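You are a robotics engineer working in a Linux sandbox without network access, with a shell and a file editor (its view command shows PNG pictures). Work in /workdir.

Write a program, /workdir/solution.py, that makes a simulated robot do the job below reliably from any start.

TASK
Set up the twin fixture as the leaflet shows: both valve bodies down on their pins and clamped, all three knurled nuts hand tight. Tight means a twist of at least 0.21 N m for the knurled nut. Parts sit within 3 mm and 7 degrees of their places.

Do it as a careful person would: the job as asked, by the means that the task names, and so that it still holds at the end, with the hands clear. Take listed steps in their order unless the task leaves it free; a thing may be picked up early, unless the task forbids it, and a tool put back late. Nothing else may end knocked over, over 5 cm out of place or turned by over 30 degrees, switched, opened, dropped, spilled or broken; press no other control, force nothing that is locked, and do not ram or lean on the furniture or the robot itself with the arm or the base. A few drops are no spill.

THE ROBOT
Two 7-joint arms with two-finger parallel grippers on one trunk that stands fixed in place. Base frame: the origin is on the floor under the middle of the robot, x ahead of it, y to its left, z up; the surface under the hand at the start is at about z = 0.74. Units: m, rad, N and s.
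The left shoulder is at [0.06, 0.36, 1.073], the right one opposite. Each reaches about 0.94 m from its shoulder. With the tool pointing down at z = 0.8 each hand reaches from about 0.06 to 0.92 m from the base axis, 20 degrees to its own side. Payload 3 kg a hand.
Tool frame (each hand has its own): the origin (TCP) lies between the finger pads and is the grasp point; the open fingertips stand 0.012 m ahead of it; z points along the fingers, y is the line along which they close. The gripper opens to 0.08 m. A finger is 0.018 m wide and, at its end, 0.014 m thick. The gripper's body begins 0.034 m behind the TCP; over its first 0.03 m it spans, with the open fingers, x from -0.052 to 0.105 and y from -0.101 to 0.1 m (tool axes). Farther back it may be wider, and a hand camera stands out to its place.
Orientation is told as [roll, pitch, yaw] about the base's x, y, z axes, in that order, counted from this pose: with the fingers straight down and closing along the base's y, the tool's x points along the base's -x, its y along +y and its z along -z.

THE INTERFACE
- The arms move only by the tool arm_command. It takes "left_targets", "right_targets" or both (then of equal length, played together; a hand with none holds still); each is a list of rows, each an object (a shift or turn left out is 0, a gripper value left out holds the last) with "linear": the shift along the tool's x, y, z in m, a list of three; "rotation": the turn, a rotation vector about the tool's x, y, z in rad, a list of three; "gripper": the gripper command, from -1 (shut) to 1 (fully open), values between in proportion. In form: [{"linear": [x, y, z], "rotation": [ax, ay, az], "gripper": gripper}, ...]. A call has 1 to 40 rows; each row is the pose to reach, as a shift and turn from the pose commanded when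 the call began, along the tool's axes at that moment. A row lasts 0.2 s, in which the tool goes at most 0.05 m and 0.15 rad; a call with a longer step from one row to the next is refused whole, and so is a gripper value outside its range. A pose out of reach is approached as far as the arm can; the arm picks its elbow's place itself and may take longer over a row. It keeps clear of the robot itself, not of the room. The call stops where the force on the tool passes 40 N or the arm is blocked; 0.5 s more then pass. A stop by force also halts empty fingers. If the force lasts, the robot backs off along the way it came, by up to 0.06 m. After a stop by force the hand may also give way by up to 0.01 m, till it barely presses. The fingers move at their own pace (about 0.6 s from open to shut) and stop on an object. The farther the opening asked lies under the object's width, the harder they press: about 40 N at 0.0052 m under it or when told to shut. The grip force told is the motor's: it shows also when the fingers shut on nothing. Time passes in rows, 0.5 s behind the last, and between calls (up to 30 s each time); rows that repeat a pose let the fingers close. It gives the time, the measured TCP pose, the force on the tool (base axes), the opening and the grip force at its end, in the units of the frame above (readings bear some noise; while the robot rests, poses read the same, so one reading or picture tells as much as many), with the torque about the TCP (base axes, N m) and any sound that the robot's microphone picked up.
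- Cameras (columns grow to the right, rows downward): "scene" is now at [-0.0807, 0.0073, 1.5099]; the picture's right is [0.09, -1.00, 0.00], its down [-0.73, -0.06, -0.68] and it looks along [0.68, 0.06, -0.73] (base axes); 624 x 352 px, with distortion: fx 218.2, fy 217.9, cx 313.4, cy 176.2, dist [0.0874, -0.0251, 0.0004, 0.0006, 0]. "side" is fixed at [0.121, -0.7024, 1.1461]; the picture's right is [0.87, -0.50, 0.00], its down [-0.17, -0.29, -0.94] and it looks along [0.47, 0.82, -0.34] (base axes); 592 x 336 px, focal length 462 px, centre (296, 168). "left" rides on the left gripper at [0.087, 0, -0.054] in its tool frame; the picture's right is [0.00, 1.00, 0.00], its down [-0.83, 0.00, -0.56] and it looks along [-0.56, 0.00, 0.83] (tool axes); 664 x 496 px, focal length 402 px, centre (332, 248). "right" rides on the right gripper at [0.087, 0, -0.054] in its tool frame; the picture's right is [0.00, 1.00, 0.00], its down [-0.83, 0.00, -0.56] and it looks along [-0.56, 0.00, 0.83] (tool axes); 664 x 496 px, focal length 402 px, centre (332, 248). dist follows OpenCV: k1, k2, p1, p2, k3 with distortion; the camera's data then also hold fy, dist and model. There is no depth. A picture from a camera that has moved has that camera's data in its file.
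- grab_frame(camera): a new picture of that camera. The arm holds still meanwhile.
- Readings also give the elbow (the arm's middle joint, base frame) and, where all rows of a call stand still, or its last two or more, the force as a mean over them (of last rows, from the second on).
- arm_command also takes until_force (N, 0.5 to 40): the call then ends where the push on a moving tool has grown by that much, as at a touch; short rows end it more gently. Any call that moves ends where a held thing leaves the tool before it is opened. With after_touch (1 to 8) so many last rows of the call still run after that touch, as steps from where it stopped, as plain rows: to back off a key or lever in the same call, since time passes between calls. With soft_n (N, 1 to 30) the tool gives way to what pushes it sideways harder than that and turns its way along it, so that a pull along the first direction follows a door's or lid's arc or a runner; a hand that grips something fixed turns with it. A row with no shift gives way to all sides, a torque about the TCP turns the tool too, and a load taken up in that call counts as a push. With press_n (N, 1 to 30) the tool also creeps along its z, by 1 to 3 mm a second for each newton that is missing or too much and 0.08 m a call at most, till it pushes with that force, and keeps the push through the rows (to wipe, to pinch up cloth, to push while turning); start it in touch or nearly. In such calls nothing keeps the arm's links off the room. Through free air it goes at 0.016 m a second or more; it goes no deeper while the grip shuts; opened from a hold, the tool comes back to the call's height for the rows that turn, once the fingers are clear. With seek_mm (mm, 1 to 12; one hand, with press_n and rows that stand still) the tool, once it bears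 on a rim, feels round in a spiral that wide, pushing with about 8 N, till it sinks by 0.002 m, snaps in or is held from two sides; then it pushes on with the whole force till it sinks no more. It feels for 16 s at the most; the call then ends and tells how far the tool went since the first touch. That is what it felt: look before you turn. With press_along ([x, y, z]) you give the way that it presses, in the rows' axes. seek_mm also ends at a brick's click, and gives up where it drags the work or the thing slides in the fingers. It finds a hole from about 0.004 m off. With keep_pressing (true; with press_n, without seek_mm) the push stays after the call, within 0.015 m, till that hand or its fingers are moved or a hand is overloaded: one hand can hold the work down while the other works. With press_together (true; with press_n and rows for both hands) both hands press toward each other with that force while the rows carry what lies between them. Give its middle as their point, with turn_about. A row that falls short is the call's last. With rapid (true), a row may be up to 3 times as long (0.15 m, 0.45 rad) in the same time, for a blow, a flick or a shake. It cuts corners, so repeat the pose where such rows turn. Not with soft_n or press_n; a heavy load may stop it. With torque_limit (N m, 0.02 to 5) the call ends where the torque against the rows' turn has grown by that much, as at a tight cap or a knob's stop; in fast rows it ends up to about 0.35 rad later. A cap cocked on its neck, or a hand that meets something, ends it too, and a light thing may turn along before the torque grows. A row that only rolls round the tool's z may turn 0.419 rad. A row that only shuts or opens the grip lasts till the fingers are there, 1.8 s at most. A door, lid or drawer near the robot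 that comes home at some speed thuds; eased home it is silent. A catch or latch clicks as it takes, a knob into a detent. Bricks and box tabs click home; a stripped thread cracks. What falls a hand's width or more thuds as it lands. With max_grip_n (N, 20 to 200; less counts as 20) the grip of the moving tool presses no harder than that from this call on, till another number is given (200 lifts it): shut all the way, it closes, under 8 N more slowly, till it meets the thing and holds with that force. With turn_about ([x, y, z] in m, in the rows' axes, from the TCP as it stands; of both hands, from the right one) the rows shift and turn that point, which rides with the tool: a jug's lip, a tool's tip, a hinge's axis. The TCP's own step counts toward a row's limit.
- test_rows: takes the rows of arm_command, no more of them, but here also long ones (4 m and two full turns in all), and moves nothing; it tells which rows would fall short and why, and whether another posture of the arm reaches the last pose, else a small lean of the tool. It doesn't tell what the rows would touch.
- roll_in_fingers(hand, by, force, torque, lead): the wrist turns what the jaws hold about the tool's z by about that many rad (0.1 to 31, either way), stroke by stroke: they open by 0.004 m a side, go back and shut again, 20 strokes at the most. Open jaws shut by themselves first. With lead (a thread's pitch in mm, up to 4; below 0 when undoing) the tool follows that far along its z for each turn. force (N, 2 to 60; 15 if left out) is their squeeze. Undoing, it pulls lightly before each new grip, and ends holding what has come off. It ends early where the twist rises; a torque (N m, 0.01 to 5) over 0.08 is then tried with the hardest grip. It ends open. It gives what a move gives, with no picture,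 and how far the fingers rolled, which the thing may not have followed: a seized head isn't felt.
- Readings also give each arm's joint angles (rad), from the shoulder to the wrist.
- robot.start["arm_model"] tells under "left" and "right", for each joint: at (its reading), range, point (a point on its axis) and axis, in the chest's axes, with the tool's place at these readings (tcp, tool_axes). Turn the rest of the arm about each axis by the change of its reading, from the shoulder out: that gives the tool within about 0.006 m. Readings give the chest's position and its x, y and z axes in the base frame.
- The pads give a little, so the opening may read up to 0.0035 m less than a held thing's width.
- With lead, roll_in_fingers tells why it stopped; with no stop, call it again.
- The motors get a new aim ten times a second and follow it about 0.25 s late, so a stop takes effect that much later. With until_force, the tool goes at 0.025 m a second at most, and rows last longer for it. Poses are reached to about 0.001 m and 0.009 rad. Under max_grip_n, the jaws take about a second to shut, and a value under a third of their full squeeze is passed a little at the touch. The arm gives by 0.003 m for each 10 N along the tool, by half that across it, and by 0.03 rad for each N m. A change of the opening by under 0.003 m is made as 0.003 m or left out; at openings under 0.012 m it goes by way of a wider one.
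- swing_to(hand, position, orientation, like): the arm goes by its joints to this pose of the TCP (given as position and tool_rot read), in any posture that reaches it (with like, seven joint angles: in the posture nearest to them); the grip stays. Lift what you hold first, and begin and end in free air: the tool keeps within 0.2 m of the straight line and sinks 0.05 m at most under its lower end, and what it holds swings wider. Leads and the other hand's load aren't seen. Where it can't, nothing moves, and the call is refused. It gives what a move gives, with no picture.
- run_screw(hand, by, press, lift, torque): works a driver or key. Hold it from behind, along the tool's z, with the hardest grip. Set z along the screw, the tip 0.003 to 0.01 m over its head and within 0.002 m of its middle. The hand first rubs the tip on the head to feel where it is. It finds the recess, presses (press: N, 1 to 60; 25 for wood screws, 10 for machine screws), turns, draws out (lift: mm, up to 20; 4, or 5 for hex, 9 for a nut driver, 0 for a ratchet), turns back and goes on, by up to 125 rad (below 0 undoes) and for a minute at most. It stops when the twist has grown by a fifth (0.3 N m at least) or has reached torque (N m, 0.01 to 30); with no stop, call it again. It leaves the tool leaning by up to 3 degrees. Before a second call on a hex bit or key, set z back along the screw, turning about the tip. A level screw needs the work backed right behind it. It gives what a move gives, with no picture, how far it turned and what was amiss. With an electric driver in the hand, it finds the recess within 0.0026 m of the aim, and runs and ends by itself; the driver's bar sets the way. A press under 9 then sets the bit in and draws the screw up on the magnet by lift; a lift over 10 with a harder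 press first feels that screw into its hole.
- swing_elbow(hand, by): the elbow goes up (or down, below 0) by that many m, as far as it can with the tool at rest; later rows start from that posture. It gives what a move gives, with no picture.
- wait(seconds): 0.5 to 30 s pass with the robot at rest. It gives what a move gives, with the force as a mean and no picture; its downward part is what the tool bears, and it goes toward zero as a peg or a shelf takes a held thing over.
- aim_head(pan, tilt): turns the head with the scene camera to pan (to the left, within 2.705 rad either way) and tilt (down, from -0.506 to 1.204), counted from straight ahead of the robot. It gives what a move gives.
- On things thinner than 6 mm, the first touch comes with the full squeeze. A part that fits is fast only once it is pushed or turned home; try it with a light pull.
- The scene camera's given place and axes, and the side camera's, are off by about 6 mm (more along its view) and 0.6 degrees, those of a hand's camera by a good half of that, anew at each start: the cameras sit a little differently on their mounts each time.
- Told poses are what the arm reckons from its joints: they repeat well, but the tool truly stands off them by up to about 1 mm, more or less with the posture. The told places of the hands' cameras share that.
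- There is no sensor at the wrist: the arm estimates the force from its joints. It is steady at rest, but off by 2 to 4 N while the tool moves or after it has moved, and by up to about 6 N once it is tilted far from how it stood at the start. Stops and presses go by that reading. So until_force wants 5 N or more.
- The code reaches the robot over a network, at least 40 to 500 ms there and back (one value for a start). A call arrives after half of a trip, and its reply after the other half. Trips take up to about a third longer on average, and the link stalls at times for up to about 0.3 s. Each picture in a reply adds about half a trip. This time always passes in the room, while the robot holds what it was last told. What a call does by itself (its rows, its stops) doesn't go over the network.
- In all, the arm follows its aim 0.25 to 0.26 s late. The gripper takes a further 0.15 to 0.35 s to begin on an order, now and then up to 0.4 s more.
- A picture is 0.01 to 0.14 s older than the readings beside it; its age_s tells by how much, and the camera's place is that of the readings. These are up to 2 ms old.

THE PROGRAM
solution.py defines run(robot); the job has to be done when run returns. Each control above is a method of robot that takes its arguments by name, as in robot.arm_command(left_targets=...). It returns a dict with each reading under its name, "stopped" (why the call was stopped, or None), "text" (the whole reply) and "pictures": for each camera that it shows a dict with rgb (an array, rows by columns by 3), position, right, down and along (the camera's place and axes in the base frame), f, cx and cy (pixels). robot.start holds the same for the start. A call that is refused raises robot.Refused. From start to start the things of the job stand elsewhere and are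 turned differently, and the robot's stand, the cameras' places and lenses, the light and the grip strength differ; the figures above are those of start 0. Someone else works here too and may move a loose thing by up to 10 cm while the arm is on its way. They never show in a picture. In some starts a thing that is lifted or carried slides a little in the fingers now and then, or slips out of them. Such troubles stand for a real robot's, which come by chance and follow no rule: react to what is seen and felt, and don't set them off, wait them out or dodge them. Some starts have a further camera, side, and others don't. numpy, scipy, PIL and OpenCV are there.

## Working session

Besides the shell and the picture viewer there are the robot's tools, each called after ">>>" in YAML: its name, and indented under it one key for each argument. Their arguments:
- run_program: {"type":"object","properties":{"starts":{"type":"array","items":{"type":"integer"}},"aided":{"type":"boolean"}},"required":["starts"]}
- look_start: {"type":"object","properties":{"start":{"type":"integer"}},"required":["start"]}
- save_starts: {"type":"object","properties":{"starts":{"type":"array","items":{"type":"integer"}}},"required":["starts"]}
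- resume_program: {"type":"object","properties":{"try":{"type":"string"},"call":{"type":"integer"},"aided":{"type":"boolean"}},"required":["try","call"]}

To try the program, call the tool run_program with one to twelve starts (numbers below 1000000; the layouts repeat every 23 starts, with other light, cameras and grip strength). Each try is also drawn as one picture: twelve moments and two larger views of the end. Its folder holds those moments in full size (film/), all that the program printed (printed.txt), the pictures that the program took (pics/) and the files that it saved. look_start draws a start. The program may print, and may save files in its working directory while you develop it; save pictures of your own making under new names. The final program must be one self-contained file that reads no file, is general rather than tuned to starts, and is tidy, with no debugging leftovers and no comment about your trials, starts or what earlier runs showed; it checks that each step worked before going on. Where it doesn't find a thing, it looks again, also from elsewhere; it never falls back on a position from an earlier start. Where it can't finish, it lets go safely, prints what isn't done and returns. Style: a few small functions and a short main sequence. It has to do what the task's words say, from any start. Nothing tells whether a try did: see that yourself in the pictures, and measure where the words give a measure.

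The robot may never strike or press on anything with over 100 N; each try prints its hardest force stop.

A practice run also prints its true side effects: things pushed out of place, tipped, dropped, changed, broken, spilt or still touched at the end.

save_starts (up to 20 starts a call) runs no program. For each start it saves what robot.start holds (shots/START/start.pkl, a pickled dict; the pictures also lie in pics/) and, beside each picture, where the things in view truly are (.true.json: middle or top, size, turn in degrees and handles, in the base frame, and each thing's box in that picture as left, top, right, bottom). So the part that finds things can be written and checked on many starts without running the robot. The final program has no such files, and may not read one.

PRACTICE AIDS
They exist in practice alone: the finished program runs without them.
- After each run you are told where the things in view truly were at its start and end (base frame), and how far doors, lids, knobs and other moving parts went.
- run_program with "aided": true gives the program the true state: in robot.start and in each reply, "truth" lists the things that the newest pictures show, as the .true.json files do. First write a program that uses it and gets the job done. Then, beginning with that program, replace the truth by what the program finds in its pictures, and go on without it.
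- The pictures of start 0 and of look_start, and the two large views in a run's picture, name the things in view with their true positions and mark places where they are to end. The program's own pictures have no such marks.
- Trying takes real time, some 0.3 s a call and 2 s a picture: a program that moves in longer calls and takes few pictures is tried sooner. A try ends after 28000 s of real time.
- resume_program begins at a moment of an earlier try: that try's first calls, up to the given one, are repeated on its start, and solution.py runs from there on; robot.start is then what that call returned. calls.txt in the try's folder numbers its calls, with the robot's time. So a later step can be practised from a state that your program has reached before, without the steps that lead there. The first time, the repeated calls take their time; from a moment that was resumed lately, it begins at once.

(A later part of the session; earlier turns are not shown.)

```bash
cd /workdir; cat src/c_bench.py src/d_arm.py
```

```text
# ---------------------------------------------------------------- the bench

CELL, CORNER, CELLS = 2 * MM, np.array([0.1, -0.9]), (540, 940)
LEVELS = np.array([0, 12, 20.5]) * MM               # of the tops that a part can lie on, above the bench
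WORK_AREA = apply(shift(x=0.055), block(600, 1320, -20, -20))
Maps = namedtuple('Maps', 'tight roomy wide')      # the heights of all things, with three margins round them


def cells(points):
    index = np.clip(np.round((points[..., :2] - CORNER) / CELL).astype(int), 0, np.array(CELLS) - 1)
    return index[..., 0], index[..., 1]


def relief(solids):
    """A map of the solids' heights."""
    heights = np.zeros(CELLS, np.float32)
    for solid in sorted(solids, key=lambda solid: solid[:, 2].max()):
        paint(heights, ((solid[:, :2] - CORNER) / CELL)[:, ::-1], solid[:, 2].max())
    return heights


def chart(views, z):
    """A map of where something else than the bare bench shows, from 0 to 1."""
    grid = np.c_[CORNER + CELL * np.indices(CELLS).reshape(2, -1).T, np.full(np.prod(CELLS), z)]
    seen, bare = np.zeros((2, *CELLS), np.float32)
    for view in views:
        pixels = view.project(grid).astype(np.float32).reshape(*CELLS, 2)
        seen += cv2.remap(view.free, pixels, None, cv2.INTER_NEAREST)
        bare += cv2.remap(view.masks['bench'], pixels, None, cv2.INTER_NEAREST)
    return np.clip(1.5 - 3 * bare / np.maximum(seen, 1), 0, 1)


def find_shape(covered, area, shape, surround, yaws, z):
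    """The pose of the patch in the area that is most like a shape with bare bench round it."""
    reach = int(norm(surround, axis=1).max() / CELL) + 1
    best = (0.0, None)
    for yaw in np.radians(yaws):
        inner, outer = np.zeros((2, 2 * reach + 1, 2 * reach + 1), np.float32)
        for mask, corners in ((inner, shape), (outer, surround)):
            paint(mask, apply(turn(z=yaw), corners)[:, 1::-1] / CELL + reach)
        rim = outer * (1 - inner)
        likeness = cv2.filter2D(covered, -1, inner / inner.sum() - rim / rim.sum()) * area
        point = CORNER + CELL * np.array(np.unravel_index(likeness.argmax(), CELLS))
        best = max(best, (likeness.max(), shift(*point, z) @ turn(z=yaw)), key=lambda entry: entry[0])
    return [best[1]] if best[0] > 0.45 else []


class Bench:
    """What stands where: the fixture, the leaflet, the parts, and the heights of all else."""

    def __init__(self, fixture, views, placed):
        self.fixture, self.z = fixture, fixture[2, 3] - 20 * MM
        self.area = relief([apply(fixture, WORK_AREA)]) > 0
        self.loose, self.placed = [], placed
        plate = relief(Part(PLATE, fixture).solids[:1])
        covered = chart(views, self.z) * (plate == 0)
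        leaflets = find_shape(covered, self.area, lattice((0, 36), (-212, 212), [0]), lattice((-12, 36), (-232, 232), [0]), range(-30, 31), self.z)
        boards = find_shape(covered, self.area, block(50, 184, 0, 0), block(74, 208, 0, 0), range(-90, 90, 2), self.z)
        self.leaflet = [apply(pose, solid) for pose in leaflets for solid in LEAFLET]
        known = np.maximum(plate, relief(self.leaflet + [apply(pose, solid) for pose in boards for solid in BOARD]))
        self.ground = np.maximum(known, self.z)
        self.notice(views)
        pegs = [Part(WASHER, pose @ shift(0, y * MM, LEVELS[-1]), 0.3) for pose in boards for y in PEGS]
        if self.lacks(WASHER):
            self.loose += [peg for peg in pegs if not any(peg.matches(part, 15 * MM) for part in self.loose)]
        explained = cv2.dilate(np.maximum(known, relief(self.solids())), disc(9)) > 0
        clutter = cv2.morphologyEx(((covered > 0.5) & ~explained).astype(np.uint8), cv2.MORPH_OPEN, disc(11))
        self.ground = np.maximum(self.ground, cv2.dilate(clutter, disc(3)) * np.float32(self.z + LEVELS[-1]))

    def solids(self, without=None):
        return [solid for part in [Part(PLATE, self.fixture)] + self.loose + self.placed if part is not without for solid in part.solids]

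    def heights(self, without=None):
        heights = np.maximum(self.ground, relief(self.solids(without)))
        return Maps(*(cv2.dilate(heights, margin) for margin in (disc(3), disc(7), np.ones((41, 41)))))

    def bears(self, points):
        """Whether a part can lie at these points."""
        return self.area[cells(points)] & (abs(self.ground[cells(points)] - points[..., 2]) < 2 * MM)

    def lacks(self, kind):
        return sum(part.kind is kind for part in self.loose + self.placed) < sum(step[0] is kind for step in STEPS)

    def of(self, kind):
        return [part for part in self.loose if part.kind is kind]

    def sightings(self, view, expected):
        """The loose parts that one picture may show."""
        ground = view.free & (1 - view.cover(self.leaflet + [solid for part in self.placed for solid in part.solids]))
        marks = spots(view, (0.5, 0.65, 0.8))
        marks = marks[map_coordinates(ground, marks.T[::-1], order=0) > 0]
        tried = [sighting(view, kind, pose) for kind, z in product(KINDS, self.z + LEVELS)
                 for pose in guesses(view, kind, marks, ground, z, self.bears)]
        tried += [sighting(view, part.kind, part.pose) for part in expected]
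        return [part for part in tried if part.score > 0.45]

    def notice(self, views, expected=()):
        """Brings the list of loose parts up to date with these pictures; gives the parts found."""
        found = vote(views, [self.sightings(view, expected) for view in views])
        for part in found:
            same = [other for other in self.of(part.kind) if other.distance(part) < 15 * MM]
            if same or part.score > 0.65 or self.lacks(part.kind):
                self.loose = [other for other in self.loose if other not in same] + [part]
        return found


# ---------------------------------------------------------------- the arms

OPEN = 80 * MM
FINGER = np.vstack([lattice((-9, 0, 9), ys, [z]) for ys, z in (((0, 7, 14), 12), ([17], -6), ([20], -18), ([27], -34))])
HAND = np.vstack([lattice(np.linspace(-16, 16, 4), np.linspace(-102, 102, 15), [-34]),
                  lattice((-27, 27), np.linspace(-102, 102, 15), (-45, -70, -95)),
                  lattice((-52, -40), (-30, -15, 0, 15, 30), (-41, -61, -81)),
                  lattice((45, 65, 85), (-45, -30, -15, 0, 15, 30, 45), [-44]),
                  lattice([106], (-45, -30, -15, 0, 15, 30, 45), (-66, -85)),
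                  ring(176, -110)[::2], ring(176, -135)[::2]])
WRIST, WRIST_OFFSET, WRIST_RADIUS = 0.207, 0.088, 0.075


def yaw_of(poses):
    return heading(poses[..., 1]) - QUARTER


def gaps(poses, points, heights):
    """For each pose, the least height of its points above the map."""
    world = points @ poses[..., :3, :3].swapaxes(-1, -2) + poses[..., None, :3, 3]
    return (world[..., 2] - heights[cells(world)]).min(-1)


class Hand:
    """An arm with its gripper and camera."""

    def __init__(self, robot, name):
        self.robot, self.name, self.side = robot, name, 1 if name == 'left' else -1
        self.shoulder = robot.start['chest position'] + np.array([0.06, 0.36 * self.side, 0])
        self.home = tool_pose((0.35, 0.58 * self.side, 1.08), 0)
        self.calibration, self.shunned = Calibration(SAME, SAME), []
        self.note(robot.start)

    def note(self, reply):
        """Takes in a reply's readings; gives the reason if the call was stopped."""
        position, angles, self.width = (reply[f'{self.name}_{key}'] for key in ('position', 'tool_rot', 'width'))
        attitude = turn(*Rotation.from_euler('xyz', angles).as_rotvec())
        self.pose = self.reading = self.calibration.base @ shift(*position) @ attitude @ DOWN
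        return reply['stopped']

    def look(self):
        view = View(self.robot.grab_frame(camera=self.name)['pictures'][self.name], self.width, self.calibration)
        self.pose = view.tool
        return view

    def calibrate(self, mount, base, views, fixture):
        self.calibration, self.pose = Calibration(mount, base), base @ inv(self.calibration.base) @ self.pose
        for view in views:
            view.correct(self.calibration)
        self.calibration.bench_colour = bench_colour(views, fixture)

    def holds(self, width):
        return -2.5 * MM < self.width - width < 1.5 * MM

    # What the arm can do

    def bearing(self, poses):
        """The yaw at which the wrist's roll is in the middle of its range."""
        return heading(poses[..., :3, 3] - self.shoulder) - self.side * np.pi / 4

    def wrist(self, poses):
        """The places of the last joint and of the forearm's end."""
        along = poses[..., :3, 2]
        joint = poses[..., :3, 3] - WRIST * along
        across = np.cross(along, np.cross(self.shoulder - joint, along))
        return joint, joint + WRIST_OFFSET * across / norm(across, axis=-1, keepdims=True)

    def stretch(self, poses):
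        return norm(self.wrist(poses)[1] - self.shoulder, axis=-1)

    def strain(self, poses):
        """How awkward the poses are for this arm; infinite where it can't take them."""
        stretch, lean = self.stretch(poses), np.arccos(np.clip(-poses[..., 2, 2], -1, 1))
        roll = abs(wrap(yaw_of(poses) - self.bearing(poses)))
        able = (stretch > 0.22) & (stretch < 0.715) & (lean < 1.15) & (roll < 2.65)
        able &= (abs(poses[..., 2, 1]) < 0.15) & (self.side * poses[..., 1, 3] > -0.28)
        for pose in self.shunned:
            able &= apart(poses, pose) > 0.025
        cost = 3 * lean * (1 + lean) + ((roll + 0.5 * lean) / 2.2) ** 4 + 2500 * np.maximum(stretch - 0.68, 0) ** 2
        return np.where(able, cost, np.inf)

    def room(self, poses, openings, finger_map, maps):
        """How far the fingers, and the rest of the hand, are above what lies under them."""
        finger = FINGER + np.multiply.outer(openings, [0, 0.5, 0])[..., None, :]
        wrist = np.stack(self.wrist(poses), -2)
        wrist = (wrist[..., 2] - WRIST_RADIUS - maps.wide[cells(wrist)]).min(-1)
        return (gaps(poses, np.concatenate([finger, finger * [1, -1, 1]], -2), finger_map),
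                np.minimum(gaps(poses, HAND, maps.roomy), wrist))

    def reaches(self, *corners):
        rows = self.rows(self.sweep([self.pose, *corners], 0.2, 0.6))
        return 'fall short' not in self.robot.test_rows(**rows)['text']

    # Moves

    def sweep(self, corners, step, angle=0.13):
        """The poses along straight lines between the corners, with the wrist's roll kept in its range."""
        def state(pose):
            yaw = self.bearing(pose) + wrap(yaw_of(pose) - self.bearing(pose))
            return np.r_[pose[:3, 3], yaw, rotvec(turn(z=-yaw) @ pose @ DOWN)]

        poses = []
        for start, end in zip(map(state, corners), map(state, corners[1:])):
            way = end - start
            count = int(max(norm(way[:3]) / step, (abs(way[3]) + norm(way[4:])) / angle)) + 1
            poses += [shift(*s[:3]) @ turn(z=s[3]) @ turn(*s[4:]) @ DOWN for s in np.linspace(start, end, count + 1)[1:]]
        return poses

    def rows(self, poses, opening=None):
        grip = {} if opening is None else {'gripper': float(np.clip(2 * opening / OPEN - 1, -1, 1))}
        steps = inv(self.pose) @ np.array(poses)
        return {f'{self.name}_targets': [{'linear': s[:3, 3].tolist(), 'rotation': rotvec(s).tolist(), **grip} for s in steps]}

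    def play(self, poses, opening=None, **options):
        """Plays a row for each pose; gives the reason if the arm was stopped."""
        for first in range(0, len(poses), 40):
            some = poses[first:first + 40]
            stopped = self.note(self.robot.arm_command(**self.rows(some, opening), **options))
            if stopped or apart(self.reading, some[-1]) > 10 * MM:
                return stopped or 'the arm fell short'
            if apart(self.reading, some[-1]) < 2.5 * MM:
                self.pose = some[-1]
        return None

    def move(self, *corners, opening=None, step=0.045):
        """Goes through free air."""
        poses = [pose for pair in zip([self.pose, *corners], corners) for pose in self.sweep(pair, step) + [pair[1]]]
        stopped = self.play(poses, opening)
        if stopped:
            raise Failed(stopped)

    def feel(self, *corners, step=2 * MM, force=8):
        """Goes slowly; tells whether it stopped at a touch."""
        return bool(self.play(self.sweep([self.pose, *corners], step), until_force=force))

    def grip(self, opening):
        self.play([self.pose], opening, max_grip_n=40)

    def travel(self, end, maps, load=FINGER, opening=None):
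        """Goes as low as clears the bench, where need be by way of places nearer to the robot."""
        routes = []
        for back in product((0, 0.08, 0.16), repeat=2):
            corners = [self.pose, shift(-back[0]) @ self.pose, shift(-back[1]) @ end, end]
            poses = np.array(self.sweep(corners, 12 * MM))
            gap = np.min([*self.room(poses, max(self.width, opening or 0), maps.roomy, maps), gaps(poses, load, maps.roomy)], 0)
            level = (poses[:, 2, 3] + 20 * MM - gap)[gap < 20 * MM].max(initial=0)
            routes.append((level + 0.3 * sum(back), [raised(corner, max(level - corner[2, 3], 0)) for corner in corners]))
        corners = [self.pose, *min(routes, key=lambda route: route[0])[1], end]
        self.move(*[b for a, b in zip(corners, corners[1:]) if apart(a, b) > 0.1 * MM] or [end], opening=opening)

    def lookout(self, point, distance, pitch, yaw):
        """The pose from which the camera looks at a point, or as near to that as the arm reaches."""
        pose = tool_pose(point, yaw * self.side, pitch) @ shift(*-apply(CAMERA, np.array([0, 0, distance])))
        inward = (self.shoulder - point) * [1, 1, 0]
        while self.stretch(pose) > 0.69:
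            pose = shift(*5 * MM * inward / norm(inward)) @ pose
        return pose
```

```bash
cd /workdir; cat src/e_plan.py src/f_job.py
```

```text
# ---------------------------------------------------------------- planning

JAW = np.array([[-10.2, -34], [10.2, -34], [10.2, 13.2], [-10.2, 13.2]], np.float32)      # mm, with a margin
EASY = 4                    # the cost of a move that needs no second thought
PLAY = 12 * MM              # how much wider than a part the fingers open round it


@dataclass(eq=False)
class Move:
    """A part's way from one place to another in one grip."""
    cost: float
    hand: Hand
    part: Part
    goal: Part
    held: np.ndarray        # the part's pose in the tool's frame
    width: float
    take: np.ndarray        # the tool's poses at both ends
    give: np.ndarray


@cache
def holds(kind):
    """The ways to hold a part: the tool's poses on it, the widths between the pads, and costs."""
    found = []
    for (rank, (height, width, axis, depth)), half, pitch in product(enumerate(kind.grips), range(1 + (kind.symmetry == 1)), range(-180, 180, 5)):
        tool = tool_pose((0, 0, height * MM), (1 - axis) * QUARTER + half * np.pi, np.radians(pitch)) @ shift(z=-depth * MM)
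        solids = [apply(inv(tool), solid) for solid in kind.solids]
        wider = [hull(solid[:, ::2]) for solid in solids if abs(solid[:, 1]).max() > (width / 2 + 0.3) * MM]
        if np.vstack(solids)[:, 2].min() > -30 * MM and not any(cv2.intersectConvexConvex(w / MM, JAW)[0] for w in wider):
            found.append((tool, width * MM, 0.4 * rank))
    return [np.array(column) for column in zip(*found)]


@cache
def variants(kind):
    """The turns that leave a part as it is."""
    turns = spins(kind.symmetry or 24)
    return np.vstack([turns, turns @ about(kind.middle, turn(y=np.pi))]) if kind.reversible else turns


def crowding(hand, poses, widths, maps):
    """How near the hand comes to other things at these grips; infinite where it meets them."""
    openings = np.minimum(widths + PLAY, OPEN)
    (fingers, rest), (roomy, _) = (hand.room(poses, openings, heights, maps) for heights in (maps.tight, maps.roomy))
    cost = 3 * np.exp(-rest.clip(0) / (8 * MM)) + np.exp(-fingers.clip(0) / MM) + 0.7 * (roomy < 0)
    return np.where((fingers > 0.4 * MM) & (rest > 2 * MM), cost, np.inf)


def grips(hand, part, maps):
    """For each way to hold a part where it is, the best pose of the tool and its cost."""
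    tools, widths, costs = holds(part.kind)
    poses = part.pose @ variants(part.kind) @ tools[:, None]
    cost = hand.strain(poses) + costs[:, None]
    able = np.isfinite(cost)
    cost[able] += crowding(hand, poses[able], widths[able.nonzero()[0]], maps)
    best = np.arange(len(tools)), cost.argmin(1)
    return poses[best], cost[best]


def stopovers(bench, maps, part, seat):
    """Free spots on the bench and on the fixture's rim where a part can be set down on its way."""
    def free(points, margin):
        level = (abs(maps.tight - points[0, 2]) < 2 * MM) & bench.area
        return points[cv2.distanceTransform(level.astype(np.uint8), cv2.DIST_L2, 3)[cells(points)] * CELL > margin]

    size = norm(part.kind.points[:, :2], axis=1).max()
    spots = free(apply(bench.fixture, lattice(range(-200, 121, 40), range(-480, 481, 40), [-20])), size + 35 * MM)
    spots = spots[np.argsort(norm(spots - seat.middle, axis=1) + 0.5 * norm(spots - part.middle, axis=1))][:32:2]
    rim = np.vstack([lattice((-44, 44), (-120, -50, 50, 120), [0]), lattice((-20, 20), (-150, 150), [0])])
    return [*spots, *free(apply(bench.fixture, rim), min(size, 10 * MM))]


def link(hands, start, goal, options, level):
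    """The best move between two places; level asks for a grip along the part's axis."""
    tools, widths, _ = holds(start.kind)
    moves = []
    for hand in hands:
        (takes, first), (gives, second) = options(hand, start), options(hand, goal)
        cost = np.where(level & (tools[:, 2, 2] > -0.999), np.inf, first + second)
        best = cost.argmin()
        moves.append(Move(cost[best], hand, start, goal, inv(tools[best]), widths[best], takes[best], gives[best]))
    return min(moves, key=lambda move: move.cost)


def plan(bench, hands, part, seat, detour):
    """The best move of a part to its seat or, as a detour, to a stopover that turns it upright or brings it within reach."""
    kind, maps = part.kind, bench.heights(without=part)
    options = cache(lambda hand, place: grips(hand, place, maps))
    if not detour:
        return link(hands, part, seat, options, kind is NUT)

    def by_way_of(stop):
        move = link(hands, part, stop, options, False)
        choice = sum(np.isfinite(options(hand, stop)[1]).mean() for hand in hands)
        move.cost += 2 + min(link(hands, stop, seat, options, kind is NUT).cost, 100 - 50 * choice + 50 * stop.distance(seat))
        return move

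    spots = stopovers(bench, maps, part, seat)
    for rest in sorted((SAME, *kind.tumbles), key=lambda rest: -round(rest[2, 2])):
        turns = spins(1 if kind.symmetry == 0 and abs(rest[2, 2]) > 0.9 else 8)
        move = min((by_way_of(Part(kind, resting(kind, spin @ rest, spot))) for spot in spots for spin in turns), key=lambda move: move.cost)
        if np.isfinite(move.cost):
            break
    return move


def next_move(bench, hands, parts, seat):
    """The first easy move among these parts, else the best one."""
    moves = []
    for detour, part in product((False, True), parts):
        moves.append(plan(bench, hands, part, seat, detour))
        if moves[-1].cost < EASY + 3 * detour:
            break
    if not any(np.isfinite(move.cost) for move in moves):
        raise Failed('none is in sight and within reach')
    return min(moves, key=lambda move: move.cost)


# ---------------------------------------------------------------- handling a part

HOVER = 60 * MM
TORQUE, PITCH = 0.36, 1.25
PECKS = [(0, 0)] * 2 + [(r * np.sin(a), r * np.cos(a)) for r in (0.9 * MM, 1.8 * MM) for a in np.radians((0, 180, 60, 240, 120, 300))]


def locate(bench, hand, part):
    """Looks at a part from close by and gives it as it truly lies."""
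    bench.loose.remove(part)
    seeds = [Part(part.kind, shift(*offset) @ part.pose) for offset in lattice(range(-6, 7, 3), range(-6, 7, 3), [0])]
    for found in bench.notice([hand.look()], seeds):
        if found.matches(part, 12 * MM) and found in bench.loose:
            return found
    raise Failed('it is not where it was seen')


def in_hand(view, kind, held):
    """Where a part sits in the fingers, in which it may have slid."""
    axes, expected = turn(z=yaw_of(view.tool)), Part(kind, view.tool @ held)
    part = Part(kind, *fit([view], kind, expected.pose, (MM, 0.4 * MM, 0.3 * MM, 0.01, 0.02, 0.01), axes))
    if part.score < 0.55 or not part.matches(expected, 1.2 * MM, 0.04):
        slides = [shift(z=-down * MM) @ view.tool @ twist([ahead * MM, 0, 0, 0, tilt, 0]) @ held
                  for ahead, down, tilt in product((-3, 0, 3), (0, 3, 6), (-0.2, 0, 0.2))]
        fits = [Part(kind, *fit([view], kind, pose, (MM, 0.4 * MM, 3 * MM, 0.01, 0.1, 0.01), axes)) for pose in slides]
        part = max([part] + fits, key=lambda other: other.score - 10 * other.distance(expected))
    return inv(view.tool) @ part.pose if part.score > 0.4 else held


def seated(view, seat):
    part = Part(seat.kind, *fit([view], seat.kind, seat.pose, (2 * MM, 2 * MM, 0.4 * MM, 0.01, 0.01, 0.03), reaches=(6, 3, 2)))
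    return view.sees(seat.middle) and part.score > 0.45 and part.matches(seat, 2.5 * MM, 0.1)


def pick(bench, move):
    """Takes a part; gives the tool's pose where it did."""
    hand = move.hand
    hand.travel(raised(move.take, HOVER), bench.heights(), opening=move.width + 30 * MM)
    part = locate(bench, hand, move.part)
    take = min(part.pose @ variants(part.kind) @ inv(move.held), key=lambda pose: apart(pose, move.take))
    if np.isinf(crowding(hand, take, move.width, bench.heights(without=part))):
        raise Failed('something is in the way')
    hand.move(raised(take, 40 * MM), opening=move.width + PLAY)
    if hand.feel(take, step=5 * MM):
        raise Failed('the fingers met something')
    hand.grip(0)
    if not hand.holds(move.width):
        raise Failed('the grip missed')
    bench.loose.remove(part)
    return take


def put(bench, move, give, entry):
    """Brings the held part down where the tool's pose says, feeling round for its seat if need be."""
    hand, kind, held, goal = move.hand, move.part.kind, move.held, give @ move.held
    load = lattice(*np.linspace(kind.points.min(0), kind.points.max(0), 6).T / MM)
    hand.travel(raised(give, entry + 12 * MM), bench.heights(), apply(held, load))
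    for offset in PECKS:
        held = in_hand(hand.look(), kind, held)
        give = shift(*offset) @ goal @ inv(held)
        hand.feel(raised(give, hand.pose[2, 3] - give[2, 3]), raised(give, -3 * MM))
        if not hand.holds(move.width):
            raise Failed('it slipped out of the fingers')
        if hand.reading[2, 3] < give[2, 3] + 2.5 * MM:
            return
        hand.move(raised(hand.pose, 5 * MM))
    raise Failed('it would not go down')


def let_go(hand):
    hand.grip(hand.width + PLAY)
    hand.move(raised(hand.pose, HOVER), step=20 * MM)


def screw(hand, z):
    """Turns the nut between the fingers; tells whether it came tight with the tool at about the height z."""
    while hand.pose[2, 3] > z - 3 * MM:
        stopped = hand.note(hand.robot.roll_in_fingers(hand=hand.name, by=31, torque=TORQUE, lead=PITCH))
        if stopped:
            return 'torque' in stopped and abs(hand.pose[2, 3] - z) < 3 * MM
    return False


def carry(bench, move, final):
    """Takes a part to its goal; if that fails it is laid back where it was."""
    hand, kind = move.hand, move.part.kind
    take = pick(bench, move)
    try:
        put(bench, move, move.give, final * kind.entry * MM)
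    except Failed:
        if hand.holds(move.width):
            put(bench, move, take, 0)
            bench.loose.append(move.part)
        raise
    if not final:
        bench.loose.append(move.goal)
    elif kind is NUT:
        screw(hand, hand.pose[2, 3] - LET_GO[NUT])
    let_go(hand)


# ---------------------------------------------------------------- the job

TOUR = ((0.47, 0.5, 0.3), (0.7, 0.48, 0.2), (0.7, 0.17, 0.2), (0.47, 0.15, 0.3))     # x, y to the arm's side, pitch
CLOSE_UPS = ((-0.35, 0), (0.05, 0.8), (0.3, -0.3), (0.05, -1.5))                      # pitch, yaw
PLATE_TOP = 0.76


class Job:
    def __init__(self, robot):
        self.hands = [Hand(robot, 'left'), Hand(robot, 'right')]
        self.hand, self.bench, self.placed, self.tight, self.mishaps = self.hands[0], None, [], [], []

    def park(self, hand):
        if apart(hand.pose, hand.home) > 0.01:
            hand.travel(hand.home, self.bench.heights(), opening=OPEN) if self.bench else hand.move(hand.home, opening=OPEN)

    def use(self, hand):
        """Gets the other arm out of this one's way."""
        self.hand = hand
        self.park(self.hands[hand is self.hands[0]])

    def visit(self, hand, poses):
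        """Takes a picture from each pose."""
        self.use(hand)
        views = []
        for pose in poses:
            if self.bench:
                maps = self.bench.heights()
                hand.travel(raised(pose, max(20 * MM - min(hand.room(pose, OPEN, maps.roomy, maps)), 0)), maps, opening=OPEN)
            else:
                hand.move(pose, opening=OPEN)
            views.append(hand.look())
        return views

    def tour(self, hand, aside=0.0):
        return self.visit(hand, [tool_pose((x - aside, (y - aside) * hand.side, 1.1), 0, pitch) for x, y, pitch in TOUR])

    def survey(self, aside):
        """Finds the fixture, calibrates both cameras on it and maps the bench."""
        views = {hand: self.tour(hand, aside) for hand in self.hands}
        plate, holes = max((find_plate(view, PLATE_TOP) for hand in self.hands for view in views[hand]), key=lambda entry: entry[1])
        if holes < 6:
            raise Failed('the fixture is not in sight')
        found = {}
        for hand in reversed(self.hands):
            point = plate[:3, 3] + [0, 0.03 * hand.side, 0]
            views[hand] += self.visit(hand, [hand.lookout(point, 0.265 + aside, *angles) for angles in CLOSE_UPS])
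            found[hand] = solve_mount(views[hand], plate)
        fixture = found[self.hands[0]][1]
        for hand, (mount, plate) in found.items():
            hand.calibrate(mount, fixture @ inv(plate), views[hand], fixture)
        self.bench = Bench(fixture, sum(views.values(), []), self.placed)

    def search(self, seat, *points):
        """Looks for a missing part round these points, then all over the bench; tells whether it is in its seat."""
        for point in points:
            if self.bench.lacks(seat.kind):
                hand = min(self.hands, key=lambda hand: norm(point - hand.shoulder) - 0.15 * (hand is self.hand))
                views = self.visit(hand, [hand.lookout(np.r_[point[:2], PLATE_TOP], 0.26, 0.35, yaw) for yaw in (0.5, -0.5, -1.5)])
                if sum(seated(view, seat) for view in views) > 1:
                    return True
                self.bench.notice(views)
        if self.bench.lacks(seat.kind):
            aside = 0.03 * (len(self.mishaps) % 3)
            self.bench = Bench(self.bench.fixture, sum((self.tour(hand, aside) for hand in self.hands), []), self.placed)
        return False

    def choose(self, goal):
        """The next move toward a seat that the arm is known to be able to make."""
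        def rank(part):
            return part.middle[1] + (part.score < 0.25) + 2 * sum(part.matches(other, 15 * MM) for other in self.mishaps)

        for _ in range(25):
            move = next_move(self.bench, self.hands, sorted(self.bench.of(goal.kind), key=rank), goal)
            self.use(move.hand)
            way = [raised(move.take, HOVER), move.take, raised(move.take, HOVER), raised(move.give, HOVER), move.give]
            if move.hand.reaches(*way):
                return move
            move.hand.shunned.append(move.give if move.hand.reaches(*way[:2]) else move.take)
        raise Failed('it is out of reach')

    def attempt(self, seat):
        """Makes one move toward a seat; tells whether the seat is filled."""
        goal = Part(seat.kind, raised(seat.pose, LET_GO.get(seat.kind, 0)))
        if not self.bench.of(seat.kind):
            self.search(seat)
        move = self.choose(goal)
        try:
            carry(self.bench, move, move.goal is goal)
        except Failed as why:
            print(f'{seat.kind.name}: {why}')
            self.mishaps.append(move.part)
            move.hand.shunned.append(move.take)
            let_go(move.hand)
            return self.search(seat, move.hand.pose[:3, 3], seat.middle)
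        return move.goal is goal and (seated(move.hand.look(), seat) or self.search(seat, seat.middle) or self.bench.lacks(seat.kind))

    def install(self, seat):
        if not any(self.attempt(seat) for _ in range(12)):
            raise Failed('it could not be seated')
        self.placed.append(seat)

    def tighten(self, seat):
        """Tries a nut once more now that the whole stack has settled."""
        maps = self.bench.heights(without=seat)
        move = link(self.hands, seat, seat, lambda hand, place: grips(hand, place, maps), True)
        hand = move.hand
        self.use(hand)
        for _ in range(3):
            hand.travel(raised(move.take, 30 * MM), self.bench.heights(), opening=move.width + PLAY)
            hand.feel(move.take, step=5 * MM)
            tight = screw(hand, move.take[2, 3])
            let_go(hand)
            if tight:
                return self.tight.append(seat)
        raise Failed('a nut does not come tight')


def run(robot):
    job = Job(robot)
    try:
        job.survey(0)
        seats = [Part(kind, job.bench.fixture @ shift(0, y * MM, z * MM) @ turn(z=yaw)) for kind, y, z, yaw in STEPS]
        for seat in seats:
            job.install(seat)
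        for seat in seats[-len(STUDS):]:
            job.tighten(seat)
        print('Done: all parts are seated and the three nuts are tight.')
    except Failed as why:
        print(f'Not done ({why}): {len(job.placed)} of {len(STEPS)} parts are seated, {len(job.tight)} nuts are tight.')
    for hand in job.hands:
        job.park(hand)
```

```bash
cd /workdir; cat dev/spy.py; cat off.py; cat t14.py; cat t15.py
```

```text
# ---- DEV ONLY
import pickle, time, traceback, zlib, base64
np.set_printoptions(suppress=True, linewidth=200, precision=1)
class Spy:
    def __init__(s, robot):
        s.r = robot; s.start = robot.start; s.Refused = robot.Refused; s.n = 0; s.clock = 0; s.f = open('texts.txt', 'w'); s.truth = []; s.pics = 0
    def __getattr__(s, name):
        def f(**kw):
            s.n += 1
            o = getattr(s.r, name)(**kw)
            s.last = o; s.clock = o.get('clock', s.clock); s.truth = o.get('truth', s.truth)
            opts = {k: (len(v) if k.endswith('targets') else v) for k, v in kw.items()}
            s.f.write(f'#{s.n} {name} {opts}\n{o["text"]}\n'); s.f.flush()
            h = 'left' if 'left_targets' in kw or kw.get('hand') == 'left' else 'right'
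            if name == 'roll_in_fingers': say('   roll', np.array(o[h + '_position']) * 1e3, o.get('fingers rolled'), o.get('strokes'), o['stopped'])
            elif name == 'test_rows' and 'fall short' in o['text']: say('   test:', o['text'][:200])
            elif o['stopped'] and 'as was asked' not in o['stopped']: say('   STOP', np.array(o[h + '_position']) * 1e3, o[h + '_width'], o['stopped'])
            for k in o:
                if 'sound' in k or 'heard' in k: say('   SOUND', k, o[k])
            return o
        return f
def six(p): return np.r_[p[:3, 3] * 1000, np.degrees(rotvec(p))]
def say(*a): print(f'#{SPY.n} t{SPY.clock:.0f}', *a, flush=True)
def desc(h, p): return f'({p[0,3]:.3f},{p[1,3]:.3f},{p[2,3]-.74:.3f}) y{np.degrees(wrap(yaw_of(p))):.0f} p{np.degrees(np.arctan2(p[2,0],-p[2,2])):.0f} st{h.stretch(p):.3f} w{wrap(yaw_of(p)-h.bearing(p)):.1f}'
def true_near(part):
    T = [t for t in SPY.truth if part.kind.name.split()[-1] in t['name'] and part.kind.name.split()[0] in t['name'] and norm(np.array(t['centre']) - part.middle) < 0.03]
    return ' true ' + str([((np.array(t['centre']) - part.middle) * 1e3, t.get('yaw'), t.get('tilt')) for t in T]) if T else ''
def hook(name, after=None, before=None, owner=None):
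    old = getattr(owner, name) if owner else globals()[name]
    def new(*a, **k):
        if before: before(*a, **k)
        r = old(*a, **k)
        if after: after(r, *a, **k)
        return r
    setattr(owner, name, new) if owner else globals().__setitem__(name, new)
def dump_state(job):
    B = job.bench; pk = lambda L: [(KINDS.index(p.kind), p.pose, p.score) for p in L]
    d = dict(B.__dict__, loose=pk(B.loose), placed=pk(B.placed), cal=[(h.calibration.mount, h.calibration.base, h.calibration.bench_colour) for h in job.hands])
    open(f'state_{SPY.n:04d}.b64', 'wb').write(base64.b64encode(zlib.compress(pickle.dumps(d))))
hook('carry', before=lambda b, m, final: say(f'{m.part.kind.name} {"" if final else "STOPOVER "}{m.hand.name} c{m.cost:.1f} w{m.width*1e3:.0f}', desc(m.hand, m.take), '->', desc(m.hand, m.give)))
hook('locate', lambda r, b, h, p: say('   located', (r.middle - p.middle) * 1e3, f'{np.degrees(r.lean(p)):.1f}deg sc {r.score:.2f}', 'loose', len(b.loose), true_near(r)))
hook('in_hand', lambda r, v, k, held: say('   in hand', (Part(k, v.tool @ r).middle - Part(k, v.tool @ held).middle) * 1e3, np.degrees(rotvec(r @ inv(held))), f'sc {fit([v], k, v.tool @ r, (0,) * 6, reaches=(2,))[1]:.2f} w {v.width*1e3:.1f}', true_near(Part(k, v.tool @ r))))
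hook('seated', lambda r, v, s: say('   seated', r, *(lambda p, sc: ((p[:3, 3] - s.pose[:3, 3]) * 1e3, round(sc, 2)))(*fit([v], s.kind, s.pose, (2 * MM, 2 * MM, 0.4 * MM, 0.01, 0.01, 0.03), reaches=(6, 3, 2))), true_near(s)))
hook('feel', lambda r, h, *c, **k: (len(c) > 1 or r) and say('   feel', r, (h.reading[:3, 3] - c[-1][:3, 3]) * 1e3 - [0, 0, 3 * (len(c) > 1)], 'F', SPY.last[h.name + '_force']), owner=Hand)
hook('choose', before=lambda j, g: dump_state(j), owner=Job)
hook('search', lambda r, j, s, *p: say('   search ->', r, [(p.middle * 1e3, round(p.score, 2), round(p.pose[2, 2])) for p in j.bench.of(s.kind)]), owner=Job)
hook('survey', lambda r, j, *a: say('survey', six(j.bench.fixture), [six(h.calibration.mount) for h in j.hands], six(j.hands[1].calibration.base), 'leaflet', len(j.bench.leaflet), [(k.name[:4], len(j.bench.of(k))) for k in KINDS]), owner=Job)
real_run = run
def run(robot):
    global SPY
    SPY = Spy(robot)
    try: real_run(SPY)
    finally: say('end')
import pickle,glob,time,json,sys,os
for f in sorted(glob.glob('/workdir/src/[a-e]_*.py')): exec(compile(open(f).read(),f,'exec'))
np.set_printoptions(suppress=True,linewidth=170,precision=2)
def truth(s):
    T={}
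    for c in ('scene','left','right','side'):
        for t in json.load(open(f'/workdir/shots/{s%23}/pics/000_{c}.true.json'))['things']:T[tuple(t['centre'])]=t
    return list(T.values())
def load(s):
    cache=f'/workdir/tmp/cal2_{s}.pkl'
    L=pickle.load(open(sorted(glob.glob(f'/workdir/runs/*_start{s}/log.pkl'))[0],'rb'))
    V=[View(p,0.08,Calibration(SAME,SAME)) for n,t,o,p in L]
    for v,(n,t,o,p) in zip(V,L):v.arm=n;v.tag=t;v.raw=p['rgb']
    if not os.path.exists(cache):
        plate=max((find_plate(v,0.76) for v in V[:8]),key=lambda e:e[1])[0]
        pickle.dump({n:solve_mount([v for v in V if v.arm==n],plate) for n in('left','right')},open(cache,'wb'))
    cal=pickle.load(open(cache,'rb'))
    for n in('left','right'):
        c=Calibration(cal[n][0],cal['left'][1]@inv(cal[n][1]));W=[v for v in V if v.arm==n]
        for v in W:v.correct(c)
        c.bench_colour=bench_colour(W,cal['left'][1])
        for v in W:v.correct(c)
    return V,cal
def tile(view,kind,pose,size=220,raw=None,text=''):
    pts,_=outline(view,kind,pose);u=view.project(pts);a=view.project(apply(pose,kind.points));c=(a.max(0)+a.min(0))/2;h=np.ptp(a,axis=0).max()/2+10;k=size/(2*h)
    M=np.array([[-k,0,size/2+k*c[0]],[0,-k,size/2+k*c[1]]]);im=cv2.warpAffine(np.ascontiguousarray(view.raw if raw is None else raw),M,(size,size),flags=cv2.INTER_CUBIC)
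    hid=hidden(view,pts,pad_boxes(view.width))
    for q,h in zip(u@M[:,:2].T+M[:,2],hid):cv2.circle(im,tuple(q.round().astype(int)),1,(255,255,0) if h else (255,0,255),-1)
    cv2.putText(im,text,(3,14),0,0.45,(255,255,0),1)
    return im
def sheet(T,cols,out='/workdir/tmp/o.png'):
    T=list(T)
    while len(T)%cols:T.append(T[0]*0)
    cv2.imwrite(out,np.vstack([np.hstack(T[i:i+cols]) for i in range(0,len(T),cols)])[...,::-1])

def pic(path):
    d=json.load(open(path[:-4]+'.json'));d['rgb']=cv2.imread(path)[...,::-1].copy();return d
def view_of(path,cal=Calibration(SAME,SAME),width=0.08):
    p=pic(path);v=View(p,width,cal);v.raw=p['rgb'];return v
from off import *
class R:
    start=pickle.load(open('shots/0/start.pkl','rb'))
def desc(h,p):return f'({p[0,3]:.3f},{p[1,3]:.3f},{p[2,3]-.74:.3f}) yaw {np.degrees(wrap(yaw_of(p))):4.0f} pitch {np.degrees(np.arctan2(p[2,0],-p[2,2])):3.0f} st {h.stretch(p):.3f} w {wrap(yaw_of(p)-h.bearing(p)):.1f}'
def bench(s):
    f=f'tmp/bench_{s}.pkl'
    V,cal=load(s)
    if os.path.exists(f):
        B=Bench.__new__(Bench);B.__dict__=pickle.load(open(f,'rb'));B.loose=[Part(KINDS[k],p,sc) for k,p,sc in B.loose];return B
    B=Bench(cal['left'][1],V,[]);d=dict(B.__dict__);d['loose']=[(KINDS.index(p.kind),p.pose,p.score) for p in B.loose];pickle.dump(d,open(f,'wb'));return B
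if __name__=='__main__':
  for k in KINDS:print(k.name,len(holds(k)[0]),end='; ')
  for s in map(int,sys.argv[1:]):
    B=bench(s);H=[Hand(R,'left'),Hand(R,'right')];print('==',s,B.fixture[:2,3])
    for kind,y,z,yaw in STEPS:
        seat=Part(kind,B.fixture@shift(0,y*MM,z*MM)@turn(z=yaw));goal=Part(kind,raised(seat.pose,LET_GO.get(kind,0)))
        for i in range(4):
            t0=time.time();P=sorted(B.of(kind),key=lambda p:p.middle[1])
            try:m=next_move(B,H,P,goal)
            except Failed:m=None
            if m is None:print('NO PLAN',kind.name,[p.middle for p in P]);break
            if m.cost>2 or m.goal is not goal:print(f'{kind.name[:6]} {"" if m.goal is goal else "STOP"} {m.hand.name[0]} c{m.cost:.1f} w{m.width*1e3:.0f}',desc(m.hand,m.take),'->',desc(m.hand,m.give),f'{time.time()-t0:.1f}s')
            B.loose.remove(m.part)
            if m.goal is goal:break
            B.loose.append(m.goal)
        B.placed.append(seat)
from t14 import *
B=bench(16);h=Hand(R,'left');p=max(B.of(PIN),key=lambda p:p.middle[0]);print(p.middle*1e3,[t['centre'] for t in truth(16) if t['centre'][0]>.9]);maps=B.heights(without=p)
for H,d in((32,7),(32,9),(32,10),(33,10)):
 for yaw in (-4,10,20,176,190):
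  for pit in (25,30,35,40,45):
    P=tool_pose(p.pose[:3,3]+[0,0,H*MM],np.radians(yaw),np.radians(pit)*(1 if yaw>90 else -1))@shift(z=-d*MM)
    if h.stretch(P)<.719:
        f,r=h.room(P,.008+PLAY,maps.tight,maps);w=np.stack(h.wrist(P),-2)
        print(H,d,desc(h,P),np.array([gaps(P,HAND,maps.roomy),gaps(P,HAND,np.full(CELLS,.74)),*(w[:,2]-WRIST_RADIUS-maps.wide[cells(w)])])*1e3)
print(np.vstack(B.leaflet[:1])*1e3)
```

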